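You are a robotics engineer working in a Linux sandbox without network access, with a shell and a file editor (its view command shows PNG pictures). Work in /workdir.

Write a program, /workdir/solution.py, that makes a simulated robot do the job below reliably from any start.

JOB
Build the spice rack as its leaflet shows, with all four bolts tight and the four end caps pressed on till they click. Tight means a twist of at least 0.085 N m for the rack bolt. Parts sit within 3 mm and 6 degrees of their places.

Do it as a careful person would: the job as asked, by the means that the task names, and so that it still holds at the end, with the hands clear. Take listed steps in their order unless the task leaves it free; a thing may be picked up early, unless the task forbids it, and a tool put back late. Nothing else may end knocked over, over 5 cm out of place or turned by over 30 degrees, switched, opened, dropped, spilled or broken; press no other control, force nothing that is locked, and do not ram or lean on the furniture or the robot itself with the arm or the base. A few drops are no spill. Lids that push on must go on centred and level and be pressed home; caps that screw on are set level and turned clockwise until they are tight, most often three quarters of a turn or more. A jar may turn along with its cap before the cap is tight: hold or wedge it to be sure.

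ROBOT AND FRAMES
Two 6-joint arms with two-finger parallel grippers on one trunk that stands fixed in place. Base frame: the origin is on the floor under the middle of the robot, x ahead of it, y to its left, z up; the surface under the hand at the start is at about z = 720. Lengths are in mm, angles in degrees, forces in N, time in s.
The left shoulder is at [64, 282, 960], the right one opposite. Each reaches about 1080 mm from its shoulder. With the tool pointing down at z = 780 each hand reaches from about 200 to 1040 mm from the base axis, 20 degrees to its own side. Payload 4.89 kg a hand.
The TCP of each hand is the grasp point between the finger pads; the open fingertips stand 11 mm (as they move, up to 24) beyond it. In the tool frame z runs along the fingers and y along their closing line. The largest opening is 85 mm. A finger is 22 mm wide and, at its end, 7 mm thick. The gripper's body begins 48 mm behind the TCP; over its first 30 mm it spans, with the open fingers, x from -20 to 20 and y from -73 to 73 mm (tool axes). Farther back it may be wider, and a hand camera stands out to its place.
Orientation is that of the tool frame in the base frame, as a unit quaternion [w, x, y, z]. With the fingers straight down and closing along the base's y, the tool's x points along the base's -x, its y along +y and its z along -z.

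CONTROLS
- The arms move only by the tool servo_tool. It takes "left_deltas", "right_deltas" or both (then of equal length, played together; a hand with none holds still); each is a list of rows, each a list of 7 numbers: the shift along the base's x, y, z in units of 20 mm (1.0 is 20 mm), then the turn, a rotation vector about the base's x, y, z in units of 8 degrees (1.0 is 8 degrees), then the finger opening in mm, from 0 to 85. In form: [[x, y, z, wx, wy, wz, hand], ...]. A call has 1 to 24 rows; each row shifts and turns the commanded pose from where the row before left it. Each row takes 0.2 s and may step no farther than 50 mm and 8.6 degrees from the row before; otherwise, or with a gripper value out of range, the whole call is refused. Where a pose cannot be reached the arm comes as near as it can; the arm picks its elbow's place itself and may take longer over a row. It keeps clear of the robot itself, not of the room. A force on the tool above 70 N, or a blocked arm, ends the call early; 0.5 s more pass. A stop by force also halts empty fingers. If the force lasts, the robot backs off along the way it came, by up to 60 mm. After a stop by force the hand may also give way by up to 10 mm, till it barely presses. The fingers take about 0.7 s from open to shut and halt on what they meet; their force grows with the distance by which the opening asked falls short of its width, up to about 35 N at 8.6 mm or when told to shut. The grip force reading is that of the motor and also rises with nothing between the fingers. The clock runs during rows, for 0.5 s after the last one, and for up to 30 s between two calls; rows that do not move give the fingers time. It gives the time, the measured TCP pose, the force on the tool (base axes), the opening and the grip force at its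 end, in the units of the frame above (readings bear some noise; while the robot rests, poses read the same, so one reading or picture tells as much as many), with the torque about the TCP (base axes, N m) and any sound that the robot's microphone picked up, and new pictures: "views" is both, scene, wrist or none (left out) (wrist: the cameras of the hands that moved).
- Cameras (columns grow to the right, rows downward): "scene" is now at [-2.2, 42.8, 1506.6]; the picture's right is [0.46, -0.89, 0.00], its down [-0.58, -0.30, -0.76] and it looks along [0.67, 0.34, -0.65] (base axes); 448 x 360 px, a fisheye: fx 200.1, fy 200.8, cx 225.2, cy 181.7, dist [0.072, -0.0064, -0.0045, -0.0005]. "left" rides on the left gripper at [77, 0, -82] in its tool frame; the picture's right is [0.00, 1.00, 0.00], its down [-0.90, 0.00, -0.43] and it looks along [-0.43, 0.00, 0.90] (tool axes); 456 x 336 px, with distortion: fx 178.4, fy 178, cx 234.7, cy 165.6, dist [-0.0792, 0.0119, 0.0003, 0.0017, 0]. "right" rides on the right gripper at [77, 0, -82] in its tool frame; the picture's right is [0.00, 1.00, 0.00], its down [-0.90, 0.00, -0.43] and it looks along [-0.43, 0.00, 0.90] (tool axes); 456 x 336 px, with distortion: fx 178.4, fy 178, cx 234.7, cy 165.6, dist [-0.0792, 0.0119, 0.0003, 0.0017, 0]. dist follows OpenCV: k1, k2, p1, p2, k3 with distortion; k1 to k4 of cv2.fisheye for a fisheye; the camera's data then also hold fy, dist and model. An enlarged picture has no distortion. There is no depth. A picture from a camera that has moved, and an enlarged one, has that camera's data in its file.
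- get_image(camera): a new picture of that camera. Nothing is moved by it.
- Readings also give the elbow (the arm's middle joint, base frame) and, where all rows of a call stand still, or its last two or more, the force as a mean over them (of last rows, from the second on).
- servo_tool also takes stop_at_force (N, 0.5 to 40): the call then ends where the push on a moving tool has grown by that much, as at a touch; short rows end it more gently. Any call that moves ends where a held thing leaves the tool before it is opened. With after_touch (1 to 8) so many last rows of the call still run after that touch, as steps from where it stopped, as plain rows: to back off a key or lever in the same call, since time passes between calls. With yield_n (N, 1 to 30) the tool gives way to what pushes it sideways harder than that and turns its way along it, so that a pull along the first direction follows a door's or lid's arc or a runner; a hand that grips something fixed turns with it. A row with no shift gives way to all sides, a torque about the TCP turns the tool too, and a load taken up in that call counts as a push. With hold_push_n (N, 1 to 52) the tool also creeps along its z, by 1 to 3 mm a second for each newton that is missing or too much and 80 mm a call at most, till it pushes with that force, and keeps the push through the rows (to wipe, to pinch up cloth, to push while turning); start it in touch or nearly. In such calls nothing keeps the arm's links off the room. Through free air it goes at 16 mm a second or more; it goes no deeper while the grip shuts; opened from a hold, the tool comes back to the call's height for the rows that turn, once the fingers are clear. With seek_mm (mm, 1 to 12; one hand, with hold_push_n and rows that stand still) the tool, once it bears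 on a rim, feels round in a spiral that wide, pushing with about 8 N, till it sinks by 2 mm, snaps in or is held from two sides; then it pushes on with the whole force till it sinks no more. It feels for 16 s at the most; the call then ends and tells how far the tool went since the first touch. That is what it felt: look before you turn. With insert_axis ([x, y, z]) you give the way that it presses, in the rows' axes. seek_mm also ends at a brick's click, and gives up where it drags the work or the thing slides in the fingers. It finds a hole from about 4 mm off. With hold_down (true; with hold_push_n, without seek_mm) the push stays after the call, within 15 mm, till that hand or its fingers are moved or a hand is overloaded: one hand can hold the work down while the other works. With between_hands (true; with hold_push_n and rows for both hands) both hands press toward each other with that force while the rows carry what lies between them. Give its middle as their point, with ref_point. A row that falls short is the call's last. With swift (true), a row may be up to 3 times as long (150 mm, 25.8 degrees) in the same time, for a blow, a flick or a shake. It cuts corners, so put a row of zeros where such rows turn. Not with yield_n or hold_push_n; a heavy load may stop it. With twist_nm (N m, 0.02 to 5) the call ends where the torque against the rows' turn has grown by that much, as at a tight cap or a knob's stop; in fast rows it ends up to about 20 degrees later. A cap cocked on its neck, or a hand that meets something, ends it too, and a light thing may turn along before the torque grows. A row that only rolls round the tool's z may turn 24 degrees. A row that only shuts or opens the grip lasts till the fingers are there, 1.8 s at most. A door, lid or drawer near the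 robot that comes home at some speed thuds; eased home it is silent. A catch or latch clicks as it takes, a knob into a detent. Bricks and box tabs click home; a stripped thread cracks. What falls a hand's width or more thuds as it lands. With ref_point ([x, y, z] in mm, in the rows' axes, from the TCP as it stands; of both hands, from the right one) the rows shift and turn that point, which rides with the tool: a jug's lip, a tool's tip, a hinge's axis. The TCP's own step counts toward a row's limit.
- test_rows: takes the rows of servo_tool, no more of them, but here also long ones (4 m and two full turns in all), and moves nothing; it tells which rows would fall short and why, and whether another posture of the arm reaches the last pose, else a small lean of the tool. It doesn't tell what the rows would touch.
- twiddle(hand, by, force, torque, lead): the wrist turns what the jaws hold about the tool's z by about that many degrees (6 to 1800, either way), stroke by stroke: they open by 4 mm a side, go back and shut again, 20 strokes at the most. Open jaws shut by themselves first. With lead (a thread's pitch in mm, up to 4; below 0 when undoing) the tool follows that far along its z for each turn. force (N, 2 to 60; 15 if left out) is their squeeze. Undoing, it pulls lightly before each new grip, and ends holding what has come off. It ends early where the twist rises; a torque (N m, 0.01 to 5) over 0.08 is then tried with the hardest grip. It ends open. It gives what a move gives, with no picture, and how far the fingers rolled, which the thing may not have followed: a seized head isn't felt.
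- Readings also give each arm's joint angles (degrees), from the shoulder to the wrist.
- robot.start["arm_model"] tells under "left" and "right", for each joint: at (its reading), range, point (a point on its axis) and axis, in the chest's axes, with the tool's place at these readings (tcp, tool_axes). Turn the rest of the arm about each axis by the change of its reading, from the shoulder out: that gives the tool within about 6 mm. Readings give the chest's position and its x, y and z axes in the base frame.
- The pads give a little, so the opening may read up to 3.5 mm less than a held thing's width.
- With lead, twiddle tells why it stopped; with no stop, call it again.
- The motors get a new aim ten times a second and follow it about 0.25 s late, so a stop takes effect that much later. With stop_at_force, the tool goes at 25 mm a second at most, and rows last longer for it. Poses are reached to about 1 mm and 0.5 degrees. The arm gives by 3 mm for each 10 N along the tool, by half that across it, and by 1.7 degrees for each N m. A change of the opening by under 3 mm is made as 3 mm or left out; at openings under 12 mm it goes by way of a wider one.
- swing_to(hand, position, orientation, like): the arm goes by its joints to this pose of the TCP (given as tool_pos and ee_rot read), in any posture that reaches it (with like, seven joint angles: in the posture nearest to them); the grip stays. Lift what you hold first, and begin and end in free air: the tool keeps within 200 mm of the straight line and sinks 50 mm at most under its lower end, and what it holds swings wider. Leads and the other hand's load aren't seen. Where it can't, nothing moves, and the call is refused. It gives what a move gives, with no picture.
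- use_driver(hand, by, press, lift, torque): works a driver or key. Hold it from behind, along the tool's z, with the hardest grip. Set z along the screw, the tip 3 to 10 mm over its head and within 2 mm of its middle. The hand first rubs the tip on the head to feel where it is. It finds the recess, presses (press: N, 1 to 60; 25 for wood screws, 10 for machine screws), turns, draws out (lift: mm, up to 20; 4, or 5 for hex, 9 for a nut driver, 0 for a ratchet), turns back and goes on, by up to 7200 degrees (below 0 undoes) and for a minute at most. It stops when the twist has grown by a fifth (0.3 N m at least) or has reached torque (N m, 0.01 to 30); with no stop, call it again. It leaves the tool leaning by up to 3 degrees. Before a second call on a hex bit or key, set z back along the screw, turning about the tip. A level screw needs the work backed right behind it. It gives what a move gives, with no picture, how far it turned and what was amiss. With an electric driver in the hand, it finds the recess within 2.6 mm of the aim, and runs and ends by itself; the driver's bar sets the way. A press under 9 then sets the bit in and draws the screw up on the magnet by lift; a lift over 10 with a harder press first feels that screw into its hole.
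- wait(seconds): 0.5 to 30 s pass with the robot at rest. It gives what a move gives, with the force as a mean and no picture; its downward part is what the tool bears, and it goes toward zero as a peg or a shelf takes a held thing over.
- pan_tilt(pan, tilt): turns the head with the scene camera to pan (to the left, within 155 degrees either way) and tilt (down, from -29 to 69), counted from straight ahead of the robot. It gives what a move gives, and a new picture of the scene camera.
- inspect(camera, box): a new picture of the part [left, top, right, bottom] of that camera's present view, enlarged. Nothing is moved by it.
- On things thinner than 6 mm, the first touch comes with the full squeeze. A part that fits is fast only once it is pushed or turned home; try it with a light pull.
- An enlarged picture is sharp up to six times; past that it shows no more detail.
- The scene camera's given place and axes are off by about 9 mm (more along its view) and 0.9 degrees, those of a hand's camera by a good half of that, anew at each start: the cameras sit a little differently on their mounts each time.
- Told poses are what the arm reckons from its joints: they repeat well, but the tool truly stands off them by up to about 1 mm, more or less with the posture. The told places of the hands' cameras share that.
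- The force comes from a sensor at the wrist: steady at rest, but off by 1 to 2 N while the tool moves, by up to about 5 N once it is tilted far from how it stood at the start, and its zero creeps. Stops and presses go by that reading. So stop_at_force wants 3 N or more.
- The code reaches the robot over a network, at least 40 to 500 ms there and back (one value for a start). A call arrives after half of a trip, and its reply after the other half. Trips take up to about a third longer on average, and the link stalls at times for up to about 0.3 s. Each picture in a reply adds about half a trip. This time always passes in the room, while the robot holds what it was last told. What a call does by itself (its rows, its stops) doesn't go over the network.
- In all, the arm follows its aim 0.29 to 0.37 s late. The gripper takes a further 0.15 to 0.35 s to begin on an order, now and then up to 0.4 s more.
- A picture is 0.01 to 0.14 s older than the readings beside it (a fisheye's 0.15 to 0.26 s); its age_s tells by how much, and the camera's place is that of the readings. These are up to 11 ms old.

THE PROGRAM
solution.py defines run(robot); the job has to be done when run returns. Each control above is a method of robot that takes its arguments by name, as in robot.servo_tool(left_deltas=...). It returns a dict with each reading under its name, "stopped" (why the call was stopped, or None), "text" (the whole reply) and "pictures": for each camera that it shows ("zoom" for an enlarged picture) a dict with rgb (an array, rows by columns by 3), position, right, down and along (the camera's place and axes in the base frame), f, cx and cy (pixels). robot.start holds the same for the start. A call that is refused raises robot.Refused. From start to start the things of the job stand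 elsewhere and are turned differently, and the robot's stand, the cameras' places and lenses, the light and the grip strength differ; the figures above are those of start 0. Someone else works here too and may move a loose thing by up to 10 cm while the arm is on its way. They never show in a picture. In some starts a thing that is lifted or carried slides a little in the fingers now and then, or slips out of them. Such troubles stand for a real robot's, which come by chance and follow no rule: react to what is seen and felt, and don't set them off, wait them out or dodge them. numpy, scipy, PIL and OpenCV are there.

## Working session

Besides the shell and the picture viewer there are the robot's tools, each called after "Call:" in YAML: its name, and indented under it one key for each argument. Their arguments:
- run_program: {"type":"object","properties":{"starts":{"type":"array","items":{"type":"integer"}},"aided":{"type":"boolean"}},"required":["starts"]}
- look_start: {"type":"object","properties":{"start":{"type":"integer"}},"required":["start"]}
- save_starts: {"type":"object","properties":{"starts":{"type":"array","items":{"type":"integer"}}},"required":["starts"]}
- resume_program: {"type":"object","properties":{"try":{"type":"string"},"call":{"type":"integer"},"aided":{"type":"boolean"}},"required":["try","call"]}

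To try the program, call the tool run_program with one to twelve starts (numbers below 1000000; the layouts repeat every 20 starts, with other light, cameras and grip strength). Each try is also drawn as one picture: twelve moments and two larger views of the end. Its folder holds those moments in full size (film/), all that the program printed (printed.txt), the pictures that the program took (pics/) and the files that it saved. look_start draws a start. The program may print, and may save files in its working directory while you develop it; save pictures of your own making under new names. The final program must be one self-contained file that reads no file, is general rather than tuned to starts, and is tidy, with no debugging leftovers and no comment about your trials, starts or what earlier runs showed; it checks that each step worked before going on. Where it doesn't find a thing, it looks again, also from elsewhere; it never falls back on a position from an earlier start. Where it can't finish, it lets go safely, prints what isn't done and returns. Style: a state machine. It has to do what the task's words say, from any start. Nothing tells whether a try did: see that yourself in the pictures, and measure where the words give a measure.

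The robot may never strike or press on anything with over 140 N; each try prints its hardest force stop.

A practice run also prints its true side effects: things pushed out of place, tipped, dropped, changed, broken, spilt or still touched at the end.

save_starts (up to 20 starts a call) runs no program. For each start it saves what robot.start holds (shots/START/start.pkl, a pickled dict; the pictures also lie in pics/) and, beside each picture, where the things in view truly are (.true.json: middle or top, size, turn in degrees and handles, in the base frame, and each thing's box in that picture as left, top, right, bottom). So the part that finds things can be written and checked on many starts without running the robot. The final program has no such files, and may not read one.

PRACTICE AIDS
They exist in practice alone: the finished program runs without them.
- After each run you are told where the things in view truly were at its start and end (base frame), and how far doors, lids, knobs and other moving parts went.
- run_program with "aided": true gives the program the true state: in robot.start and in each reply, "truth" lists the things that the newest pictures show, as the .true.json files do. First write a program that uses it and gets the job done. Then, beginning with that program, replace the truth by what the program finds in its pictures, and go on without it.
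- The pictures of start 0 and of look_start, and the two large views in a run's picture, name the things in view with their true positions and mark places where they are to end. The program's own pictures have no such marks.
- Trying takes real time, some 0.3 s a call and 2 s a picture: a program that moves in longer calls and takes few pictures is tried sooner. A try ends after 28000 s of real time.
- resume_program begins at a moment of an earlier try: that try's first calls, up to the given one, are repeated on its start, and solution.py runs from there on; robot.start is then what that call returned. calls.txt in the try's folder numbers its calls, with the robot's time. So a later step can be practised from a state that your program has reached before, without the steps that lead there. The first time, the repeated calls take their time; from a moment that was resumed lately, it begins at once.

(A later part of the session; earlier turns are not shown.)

View /tmp/m.png

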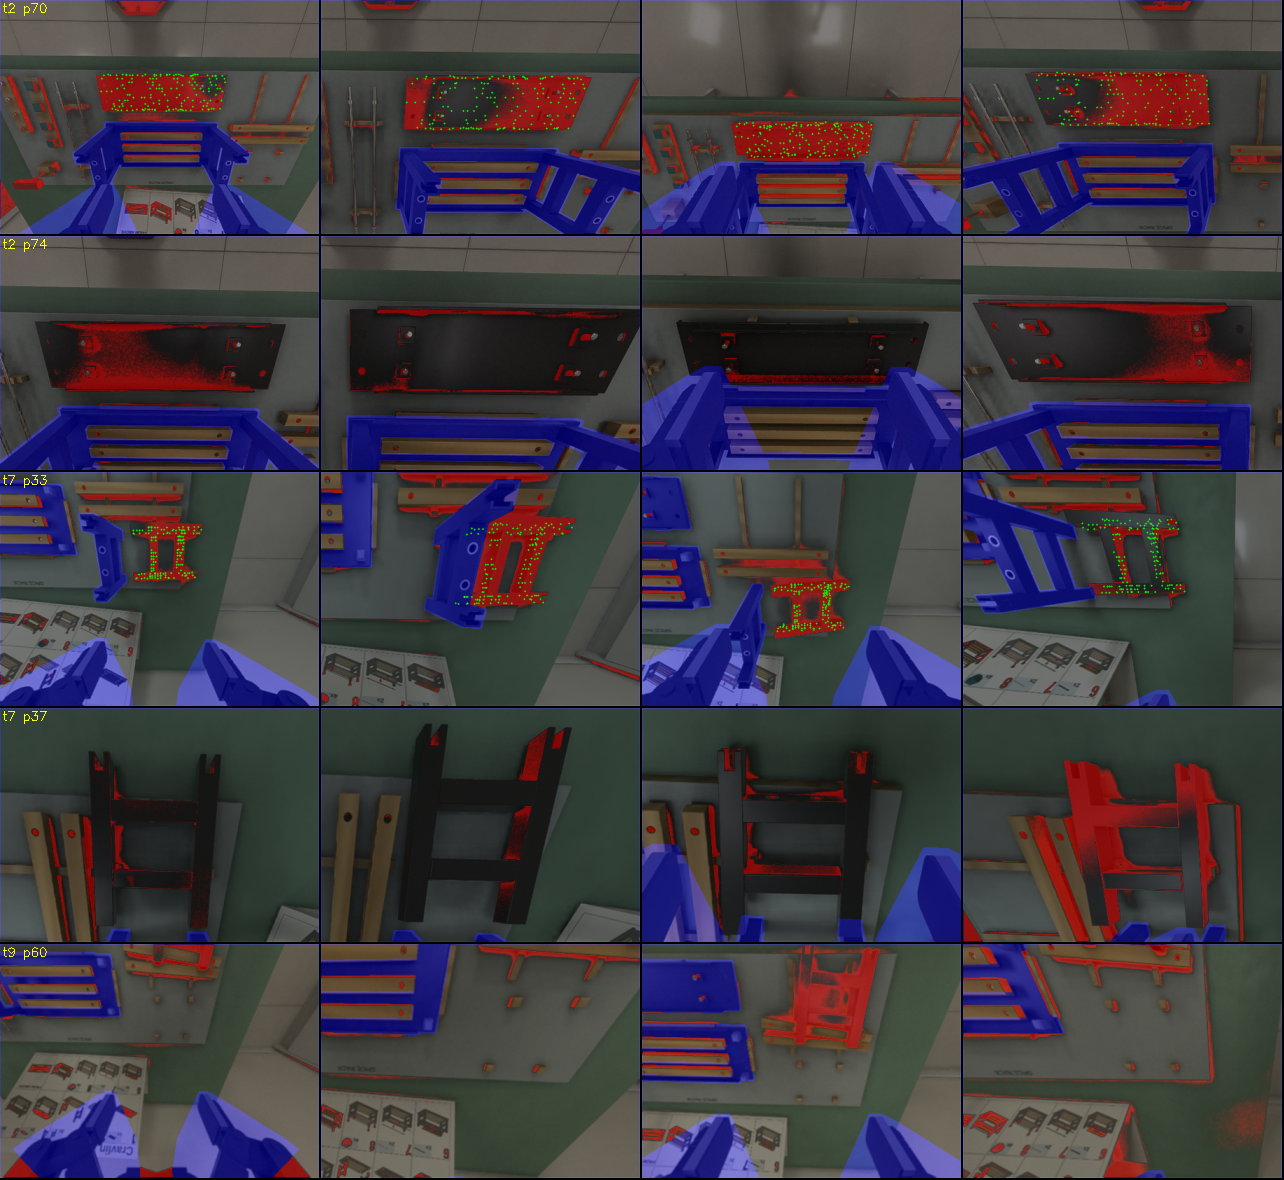

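```bash
cd /workdir && ls && wc -l src/*.py && cat build.sh && cat src/1_geometry.py src/2_*.py
```

```text
__pycache__
build.sh
log.txt
old
pics
runs
shots
solution.py
src
start0
tools
   160 src/1_geometry.py
   338 src/2_pictures.py
   202 src/3_arms.py
   275 src/4_kit.py
   296 src/5_bench.py
   547 src/6_job.py
   127 src/dev.py
    44 src/drops.py
    31 src/drops2.py
     5 src/notight.py
  2025 total
#!/bin/sh
# build.sh [dev [extra]]
cd /workdir
cat src/1_geometry.py src/2_pictures.py src/3_arms.py src/4_kit.py src/5_bench.py src/6_job.py > solution.py
if [ "$1" = dev ]; then cat src/dev.py $2 >> solution.py; fi
python3 -m py_compile solution.py && wc -l solution.py
import contextlib
import functools
import itertools
import math
import re
from dataclasses import dataclass, field, replace

import cv2
import numpy as np
from scipy.optimize import differential_evolution, least_squares
from scipy.spatial.transform import Rotation

BOARD_HEIGHT = 735.0


class Trouble(Exception):
    """A step did not work; the text says what was seen or felt."""


class Slipped(Trouble):
    """The thing in the fingers has left them."""


class OutOfReach(Trouble):
    """The arm cannot get to a pose, or has no room there."""


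# ---------------------------------------------------------------- geometry

def turn(vector):
    """Rotation matrix of a rotation vector in degrees."""
    return Rotation.from_rotvec(vector, degrees=True).as_matrix()


def turn_vector(matrix):
    return Rotation.from_matrix(matrix).as_rotvec(degrees=True)


def angles_turn(angles):
    """Rotation matrix of roll, pitch and heading."""
    return Rotation.from_euler("xyz", angles, degrees=True).as_matrix()


def wrap(angle, period=360.0):
    return (angle + period / 2) % period - period / 2


def apart(a, b):
    """Level distance of two points."""
    return math.hypot(a[0] - b[0], a[1] - b[1])


class Pose:
    """A rigid placement: a @ b chains two of them, a(points) maps points."""

    def __init__(self, pos=(0, 0, 0), rot=None, yaw=0.0):
        self.pos = np.array(pos, float)
        self.rot = turn([0, 0, yaw]) if rot is None else np.array(rot, float)

    def __matmul__(self, other):
        return Pose(self(other.pos), self.rot @ other.rot)

    def __call__(self, points):
        return np.asarray(points, float) @ self.rot.T + self.pos

    def inverse(self):
        return Pose(-self.rot.T @ self.pos, self.rot.T)

    def shifted(self, x=0.0, y=0.0, z=0.0):
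        """Moved along the base axes."""
        return Pose(self.pos + (x, y, z), self.rot)

    def at_height(self, z):
        return Pose((self.pos[0], self.pos[1], z), self.rot)

    def turned(self, pivot, vector):
        """Turned about a point by a rotation vector in the base axes."""
        return Pose(pivot, turn(vector)) @ self.shifted(*-np.asarray(pivot))

    def rolled(self, pivot, angle):
        """Turned about its x axis through one of its points, till it has this roll."""
        _, pitch, heading = self.angles
        return Pose(self(pivot), angles_turn([angle, pitch, heading])) @ Pose(-pivot)

    @property
    def angles(self):
        """Roll, pitch and heading."""
        return Rotation.from_matrix(self.rot).as_euler("xyz", degrees=True)

    @property
    def heading(self):
        """Heading of the x axis."""
        return math.degrees(math.atan2(self.rot[1, 0], self.rot[0, 0]))

    @property
    def yaw(self):
        """Heading of the y axis, counted from the base's y."""
        return math.degrees(math.atan2(-self.rot[0, 1], self.rot[1, 1]))

    @property
    def tilt(self):
        """How far the z axis is from pointing straight down."""
        return math.degrees(math.acos(np.clip(-self.rot[2, 2], -1, 1)))


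def nudge(values):
    """The small pose of three shifts and three turns."""
    return Pose(values[:3], turn(values[3:]))


DOWN = Pose(rot=np.diag([-1.0, 1.0, -1.0]))


def hand_at(x, y, z, yaw=0.0):
    """The tool pointing straight down."""
    return Pose((x, y, z), yaw=yaw) @ DOWN


def tips_at(x, y, z, lean=0.0):
    """The tool with its shut fingertips at this point, leaning about the fingers' closing line."""
    return Pose((x, y, z), turn([0, -lean, 0])) @ hand_at(0, 0, tip_reach(0))


def way_out(tool):
    """The steepest way up that keeps to the plane of the finger pads."""
    way = (0, 0, 1) - tool.rot[2, 1] * tool.rot[:, 1]
    return way / np.linalg.norm(way)


def tip_reach(opening):
    """How far the fingertips stand beyond the TCP."""
    return float(np.interp(opening, [0, 20, 40, 60, 75, 85], [24, 24, 22.7, 19.3, 15.2, 11]))


def block(x, y, z):
    """Corners of a box; each argument is a half width or a pair of limits."""
    limits = [(-v, v) if np.isscalar(v) else v for v in (x, y, z)]
    return np.array(list(itertools.product(*limits)), float)


def lattice(box, spacing):
    """Points that fill a box."""
    axes = [np.linspace(low, high, math.ceil((high - low) / spacing) + 1) for low, high in zip(box[0], box[-1])]
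    return np.array(list(itertools.product(*axes)))


def circles(*sections):
    """Corners of a round piece along z, from pairs of radius and height."""
    angles = np.linspace(0, 2 * math.pi, 28, endpoint=False)
    return np.concatenate([np.stack([r * np.cos(angles), r * np.sin(angles), z + 0 * angles], 1) for r, z in sections])


def rounded(half_x, half_y, height, radius):
    """Corners of a box with rounded edges that hangs from z = 0."""
    ball = np.array([v for v in itertools.product((-1, 0, 1), repeat=3) if any(v)], float)
    ball *= radius / np.linalg.norm(ball, axis=1, keepdims=True)
    core = block(half_x - radius, half_y - radius, (radius - height, -radius))
    return (core[:, None] + ball).reshape(-1, 3)


# ---------------------------------------------------------------- pictures

def camera_pose(picture):
    return Pose(picture["position"], np.stack([picture[k] for k in ("right", "down", "along")], 1))


class View:
    """An undistorted picture with its camera, corrected by the measured mounting error."""

    def __init__(self, picture, level, mount=np.zeros(6), fingers=()):
        self.picture, self.fingers = picture, fingers
        self.camera = camera_pose(picture).shifted(z=-level) @ nudge(mount)
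        self.f = picture["f"]
        self.centre = np.array([picture["cx"], picture["cy"]]) - 0.5
        self.size = np.array(picture["rgb"].shape[1::-1])
        self.channels = {}
        self.scale = 1.0  # pixels a mm

    def project(self, points):
        local = (np.asarray(points, float) - self.camera.pos) @ self.camera.rot
        return self.centre + self.f * local[..., :2] / np.maximum(local[..., 2:], 1.0)

    def on_level(self, pixels, z):
        """Where the rays of these pixels meet the level z."""
        flat = (np.asarray(pixels, float) - self.centre) / self.f
        rays = np.concatenate([flat, np.ones_like(flat[..., :1])], -1) @ self.camera.rot.T
        return self.camera.pos + rays * ((z - self.camera.pos[2]) / rays[..., 2:])

    def shows(self, points, margin=4):
        pixels = self.project(points)
        return np.all((pixels > margin) & (pixels < self.size - 1 - margin), -1)

    def channel(self, name):
        """One number a pixel that is high on light, dark, wooden, teal or glinting things."""
        if not self.channels:
            r, g, b = np.moveaxis(np.sqrt(self.picture["rgb"].astype(np.float32) + 8) / 16, 2, 0)
            light = (r + g + b) / 3
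            glints = cv2.GaussianBlur(np.abs(light - cv2.GaussianBlur(light, (0, 0), 2)), (0, 0), 1.5)
            self.channels = {"light": light, "dark": -light, "wood": 2 * (r - b), "teal": g + b - 2 * r,
                             "glint": 4 * glints}
        return self.channels[name]

    def discount(self, name, scenery, ground, tones, middle):
        """Blank out a channel on the known things that are high in it, and mark what else stands out as "new".

        scenery holds the corners and the channel of each known piece, from low to high. tones holds the channels of
        the bare board, and is renewed where points of the ground show. middle is the place that is looked at.
        """
        self.scale = self.f / np.linalg.norm(middle - self.camera.pos)
        alike, hidden = np.zeros((2, *self.size[::-1]), np.uint8)
        for corners, look in [*scenery, *((finger, name) for finger in self.fingers)]:
            hull = cv2.convexHull(np.int32(self.project(corners).round()))
            cv2.fillConvexPoly(alike, hull, int(look == name))
            cv2.fillConvexPoly(hidden, hull, 1)
        columns, rows = np.int32(self.project(ground[self.shows(ground)])).T
        bare = hidden[rows, columns] == 0
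        if bare.sum() > 30:
            tones.update({key: np.median(self.channel(key)[rows, columns][bare]) for key in tones})
        excess = (self.steel(tones) - 0.035) / 0.07 if name == "glint" else (self.channel(name) - tones[name] - 0.15) / 0.06
        known = self.morph(alike, cv2.MORPH_DILATE, 4) > 0
        self.channels["new"] = np.pad((np.clip(excess, -1, 1) * ~known)[1:-1, 1:-1], 1)
        self.channel(name)[known] = np.nan

    def morph(self, image, operation, size):
        side = 2 * round(size * self.scale / 2) + 1
        return cv2.morphologyEx(image, operation, np.ones((side, side)))

    def steel(self, tones):
        """High on narrow grey things that glint or lie on wood."""
        light, wood, teal = (cv2.GaussianBlur(self.channel(name), (0, 0), 0.8) for name in ("light", "wood", "teal"))
        ridges = self.morph(light, cv2.MORPH_CLOSE, 7) - self.morph(light, cv2.MORPH_OPEN, 7)
        grey = (wood < tones["wood"] + 0.22) & (teal < tones["teal"] + 0.18) & (light > 0.5)
        return self.morph(grey * np.maximum(ridges, 0.6 * self.morph(wood, cv2.MORPH_BLACKHAT, 11)), cv2.MORPH_OPEN, 1.5)

    def at(self, name, pixels):
        return cv2.remap(self.channel(name), pixels.astype(np.float32), None, cv2.INTER_LINEAR,
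                         borderMode=cv2.BORDER_REPLICATE)

    def sample(self, name, points):
        """The channel at these points; its median where they are out of the picture."""
        return np.where(self.shows(points, 0), self.at(name, self.project(points)), np.median(self.channel(name)))


def plane_grid(half_x, half_y, cell):
    """Points of the plane z = 0: rows run along x, columns along y."""
    nx, ny = int(round(half_x / cell)), int(round(half_y / cell))
    x, y = np.mgrid[-nx:nx + 1, -ny:ny + 1] * cell
    return np.stack([x, y, np.zeros_like(x)], -1)


def likeness(image, pattern, window, floor=0.02):
    """Correlation (-1 to 1) of a pattern within its window, damped where the image is flat."""
    weight = (window / window.sum()).astype(np.float32)
    pattern = pattern - (pattern * weight).sum()
    pattern = (pattern * weight / math.sqrt((pattern ** 2 * weight).sum())).astype(np.float32)
    image = image - image.mean()
    mean = cv2.matchTemplate(image, weight, cv2.TM_CCORR)
    spread = cv2.matchTemplate(image * image, weight, cv2.TM_CCORR) - mean ** 2
    return cv2.matchTemplate(image, pattern, cv2.TM_CCORR) / np.sqrt(np.maximum(spread, 0) + floor ** 2)


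def peak(scores):
    """Offset of the highest score from the middle, in cells, and the score."""
    index = np.array(np.unravel_index(scores.argmax(), scores.shape))
    offset = index - (np.array(scores.shape) - 1) / 2
    for axis, step in enumerate(np.eye(2, dtype=int)):
        if 0 < index[axis] < scores.shape[axis] - 1:
            low, top, high = (scores[tuple(index + k * step)] for k in (-1, 0, 1))
            offset[axis] += (low - high) / min(2 * (low - 2 * top + high), -1e-9)
    return offset, float(scores.max())


class Solid:
    """A convex piece that is higher (sign 1) or lower (-1) in a channel than what lies behind it."""

    def __init__(self, corners, channel, sign=1):
        self.corners, self.channel, self.sign = np.array(corners, float), channel, sign

    def like(self, other):
        return (self.channel, self.sign) == (other.channel, other.sign)

    def outline(self, view, pose):
        """Points of the outline in the piece's frame, their pixels and their inward normals in the picture."""
        pixels = view.project(pose(self.corners))
        starts = cv2.convexHull(pixels.astype(np.float32), returnPoints=False).ravel()
        ends = np.roll(starts, -1)
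        sides = self.corners[ends] - self.corners[starts]
        counts = np.clip(np.linalg.norm(sides, axis=1) / 1.2, 1, 28).astype(int)
        side = np.repeat(np.arange(len(sides)), counts)
        shares = np.concatenate([(np.arange(count) + 0.5) / count for count in counts])
        points = self.corners[starts][side] + shares[:, None] * sides[side]
        normals = (pixels[ends] - pixels[starts])[side, ::-1] * (-1, 1)
        return points, view.project(pose(points)), normals / np.linalg.norm(normals, axis=1, keepdims=True)

    def contrast(self, view, pixels, normals, width):
        """The step across the outline at these pixels; on glinting steel any step in colour counts as well."""
        def step(name, offsets=(-1, -0.4, 0.4, 1)):
            return sum(np.sign(offset) / 2 * view.at(name, pixels + offset * width * normals) for offset in offsets)

        if self.channel == "glint":
            return np.hypot(step("light"), step("wood")) + np.maximum(step("glint", (-3, 2)), 0)
        return self.sign * step(self.channel)


def disc(x, y, z, radius, sign):
    return Solid(circles((radius, z)) + (x, y, 0), "light", sign)


def corners_of(solids):
    return np.concatenate([solid.corners for solid in solids])


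def middle_of(solids):
    corners = corners_of(solids)
    return (corners.min(0) + corners.max(0)) / 2


def search_pattern(view, solids, guess, reach, turns):
    """Poses on the guess's level at which the picture is like the solids seen from above, with scores, best first."""
    cell = 0.5 if reach <= 45 else 1.0
    middle = guess(middle_of(solids))
    pieces = [(guess(solid.corners) - middle) / cell for solid in solids]
    span = np.linalg.norm(np.concatenate(pieces)[:, :2], axis=1).max()
    rim, count, first = round(3.5 / cell), round(reach / cell), solids[0]
    half = math.ceil(span) + rim
    image = first.sign * view.sample(first.channel, middle + plane_grid(half + count, half + count, 1) * cell)
    best, angles = np.full((2, 2 * count + 1, 2 * count + 1), -1.0)
    for angle in np.linspace(-turns, turns, 2 * math.ceil(math.radians(turns) * span / 2) + 1):
        pattern = np.zeros((2 * half + 1, 2 * half + 1), np.uint8)
        for solid, piece in zip(solids, pieces):
            hull = cv2.convexHull(np.rint((Pose(yaw=angle)(piece)[:, 1::-1] + half) * 16).astype(np.int32))
            cv2.fillConvexPoly(pattern, hull, 255 * solid.like(first), cv2.LINE_8, 4)
        window = cv2.dilate(pattern, cv2.getStructuringElement(cv2.MORPH_ELLIPSE, (2 * rim + 1, 2 * rim + 1)))
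        scores = likeness(image, pattern, window > 0)
        angles[scores > best] = angle
        best = np.maximum(best, scores)
    found = []
    for _ in range(6):
        i, j = np.unravel_index(best.argmax(), best.shape)
        pose = guess.turned(middle, (0, 0, angles[i, j])).shifted((i - count) * cell, (j - count) * cell)
        found.append((pose, float(best[i, j])))
        along = pose.rot[1::-1, 0] * max(0.0, span - 50 / cell)
        cv2.line(best, np.int32((j, i) - along), np.int32((j, i) + along), -1.0, round(24 / cell))
    return found


def edges_of(view, solids, pose):
    """For each solid, those points of its outline that the picture shows and no like solid covers."""
    outlines = [solid.outline(view, pose) for solid in solids]
    for solid, (points, pixels, normals) in zip(solids, outlines):
        free = view.shows(pose(points))
        for other, (_, rim, inward) in zip(solids, outlines):
            if other is not solid and other.like(solid):
                free &= ((pixels - 2 * normals) @ inward.T < (rim * inward).sum(1)).any(1)
        if free.any():
            yield solid, points[free], pixels[free], normals[free]


@dataclass
class Fit:
    pose: Pose
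    share: float = 0.0    # of the outline that lies on edges
    score: float = 0.0


def fit_outline(views, solids, guess, reach, finest=0.03):
    """The pose near the guess at which the outlines of the solids lie on edges in the pictures.

    reach gives how far to search, for three shifts and three turns in level axes with x along the part,
    or as one length by which any of them may move the outline.
    """
    axes = Pose(guess(middle_of(solids)), yaw=guess.heading)
    local = axes.inverse() @ guess
    levers = [np.linalg.norm(np.delete(local(corners_of(solids)), k, 1), axis=1).max() for k in range(3)]
    unit = np.r_[1, 1, 1, np.degrees(1 / np.array(levers))]
    reach = reach * unit if np.isscalar(reach) else np.array(reach, float)
    free = np.flatnonzero(reach)
    unit, reach = unit[free], reach[free]
    values, step, fit = np.zeros(6), 1.2, Fit(guess)
    while np.prod(2 * (counts := np.ceil(reach / unit / step)) + 1) > 9000:
        step *= 1.15
    while step > finest:
        trials = np.stack(np.meshgrid(*(np.arange(-n, n + 1) for n in counts)), -1).reshape(-1, len(free)) * step * unit
        nudged = [axes @ nudge(values + 0.1 * np.eye(6)[k]) @ local for k in free]
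        steps = []
        for view in views:
            for solid, points, pixels, normals in edges_of(view, solids, fit.pose):
                slopes = np.array([view.project(pose(points)) - pixels for pose in nudged]) / 0.1
                scale = view.f / np.linalg.norm(fit.pose(points) - view.camera.pos, axis=1, keepdims=True)
                width = np.maximum(1.3 * max(step, 0.3) * scale, 1.5)
                steps.append(solid.contrast(view, pixels + np.tensordot(trials, slopes, 1), normals, width))
        if not steps:
            return Fit(guess)
        steps = np.concatenate(steps, 1)
        scores = np.arcsinh(np.nan_to_num(steps, nan=0.04) / 0.05).mean(1)
        best = np.argmax(scores - 0.03 * (((values[free] + trials) / reach) ** 2).sum(1))
        values[free] += trials[best]
        share = (steps[best] > 0.03).sum() / max(np.isfinite(steps[best]).sum(), 0.3 * steps.shape[1])
        fit = Fit(axes @ nudge(values) @ local, float(share), float(scores[best]))
        step, counts = step / 1.7, np.full(len(free), 3 if len(free) < 4 else 2 if len(free) < 6 else 1)
    return fit


def fit_region(views, boxes, core, bounds):
    """The pose, within bounds on place and angles, at which the boxes cover what is new in the pictures.

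    The points of the core are to lie on nothing else, and not under the table.
    """
    pixels = [np.argwhere(view.channel("new") > 0.5)[:, ::-1] for view in views]
    eyes = np.concatenate([np.tile(view.camera.pos, (len(new), 1)) for view, new in zip(views, pixels)])
    ends = np.concatenate([view.on_level(new, 0) for view, new in zip(views, pixels)])
    near = np.linalg.norm(ends[:, :2] - np.mean(bounds[:2], 1), axis=1) < 330
    chosen = np.random.default_rng(0).permutation(np.flatnonzero(near))[:150]
    eyes, rays = eyes[chosen], ends[chosen] - eyes[chosen]

    def newness(rots, places):
        return np.array([view.at("new", view.project(core @ rots.transpose(0, 2, 1) + places)) for view in views])

    def cost(values):
        rots, places = angles_turn(values[3:].T), values[:3].T[:, None]
        starts, rates = ((eyes - places) @ rots).T, 1 / (rays @ rots).T
        covered = False
        for box in boxes:
            a, b = ((corner[:, None, None] - starts) * rates for corner in (box[0], box[-1]))
            covered |= np.minimum(a, b).max(0) < np.maximum(a, b).min(0)
        new, lowest = newness(rots, places), (rots[:, 2] @ core.T).min(1) + values[2]
        return -covered.mean(0) - np.minimum(new, 0.3 * new).mean((0, 2)) - 0.01 * np.minimum(lowest, 0)

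    if len(chosen) < 150:
        return Fit(Pose())
    best = min((differential_evolution(cost, bounds, maxiter=120, tol=0.003, seed=seed, polish=False,
                                       updating="deferred", vectorized=True) for seed in range(8)),
               key=lambda result: result.fun)
    pose = Pose(best.x[:3], angles_turn(best.x[3:]))
    return Fit(pose, float(newness(pose.rot[None], pose.pos).mean()))


def find_blobs(views, middle, reach, size, allowed):
    """Allowed points round the middle at which something new of this size shows in most pictures, the clearest first."""
    spacing = 4 if reach > 20 else 1
    flat = plane_grid(reach, reach, spacing).reshape(-1, 1, 3)
    grid = middle + flat + np.arange(-min(reach, 30), min(2 * reach, 170), spacing)[:, None] * (0, 0, 1)
    votes = []
    for view in views:
        view.channels["blobs"] = cv2.GaussianBlur(np.maximum(view.channel("new"), 0), (0, 0), 0.3 * size * view.scale)
        votes.append(view.at("blobs", view.project(grid)) * view.shows(grid))
    scores = (np.sort(votes, 0)[-3:].min(0) + np.mean(votes, 0)).ravel() / 2
    points = grid.reshape(-1, 3)[np.argsort(-scores)[:(scores > 0.25).sum()]]
    points = points[allowed(points)]
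    while len(points):
        yield points[0]
        points = points[np.linalg.norm((points - points[0]) * (1, 1, 0.4), axis=1) > 1.5 * size]


class Spot:
    """A round mark: between two radii it is higher (sign 1) or lower (-1) in a channel than around."""

    def __init__(self, channel, sign, inner, outer, window):
        self.channel, self.sign = channel, sign
        self.inner, self.outer, self.window = inner, outer, window

    def solids(self, marks):
        edges = [(self.outer, self.sign), (self.inner, -self.sign)]
        return [Solid(circles((radius, 0)) + mark, self.channel, sign)
                for mark in marks for radius, sign in edges if radius]

    def find(self, view, pose, reach):
        """The mark's middle, within reach of the pose in its xy plane, or None."""
        if not view.shows(pose(plane_grid(self.outer, self.outer, self.outer))).all():
            return None
        cell = 0.25
        radius = np.linalg.norm(plane_grid(self.window, self.window, cell), axis=-1)
        pattern = np.clip((self.outer - radius) / cell + 0.5, 0, 1)
        if self.inner:
            pattern *= np.clip((radius - self.inner) / cell + 0.5, 0, 1)
        image = view.sample(self.channel, pose(plane_grid(reach + self.window, reach + self.window, cell)))
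        offset, score = peak(likeness(image, self.sign * pattern, radius <= self.window))
        if score < 0.55 or np.abs(offset).max() * cell > reach - 0.2:
            return None
        return pose([*offset * cell, 0])

    def sightings(self, view, marks, pose, reach=2.0):
        """Pairs of a mark and where it is seen, for the marks that are seen."""
        seen = [(mark, self.find(view, pose @ Pose(mark), reach)) for mark in marks]
        return [(np.array(mark, float), point) for mark, point in seen if point is not None]


def fit_marks(pairs, pose):
    """The pose, shifted and turned on its level, that lays the marks on their sightings, and the mean miss."""
    marks, points = (np.array(side) for side in zip(*pairs))

    def misses(v):
        return ((pose @ Pose((v[0], v[1], 0), yaw=v[2]))(marks) - points)[:, :2].ravel()

    v = least_squares(lambda v: np.r_[misses(v), 0.01 * v], np.zeros(3), loss="soft_l1", f_scale=0.3).x
    return pose @ Pose((v[0], v[1], 0), yaw=v[2]), float(np.sqrt(np.mean(misses(v) ** 2)))
```

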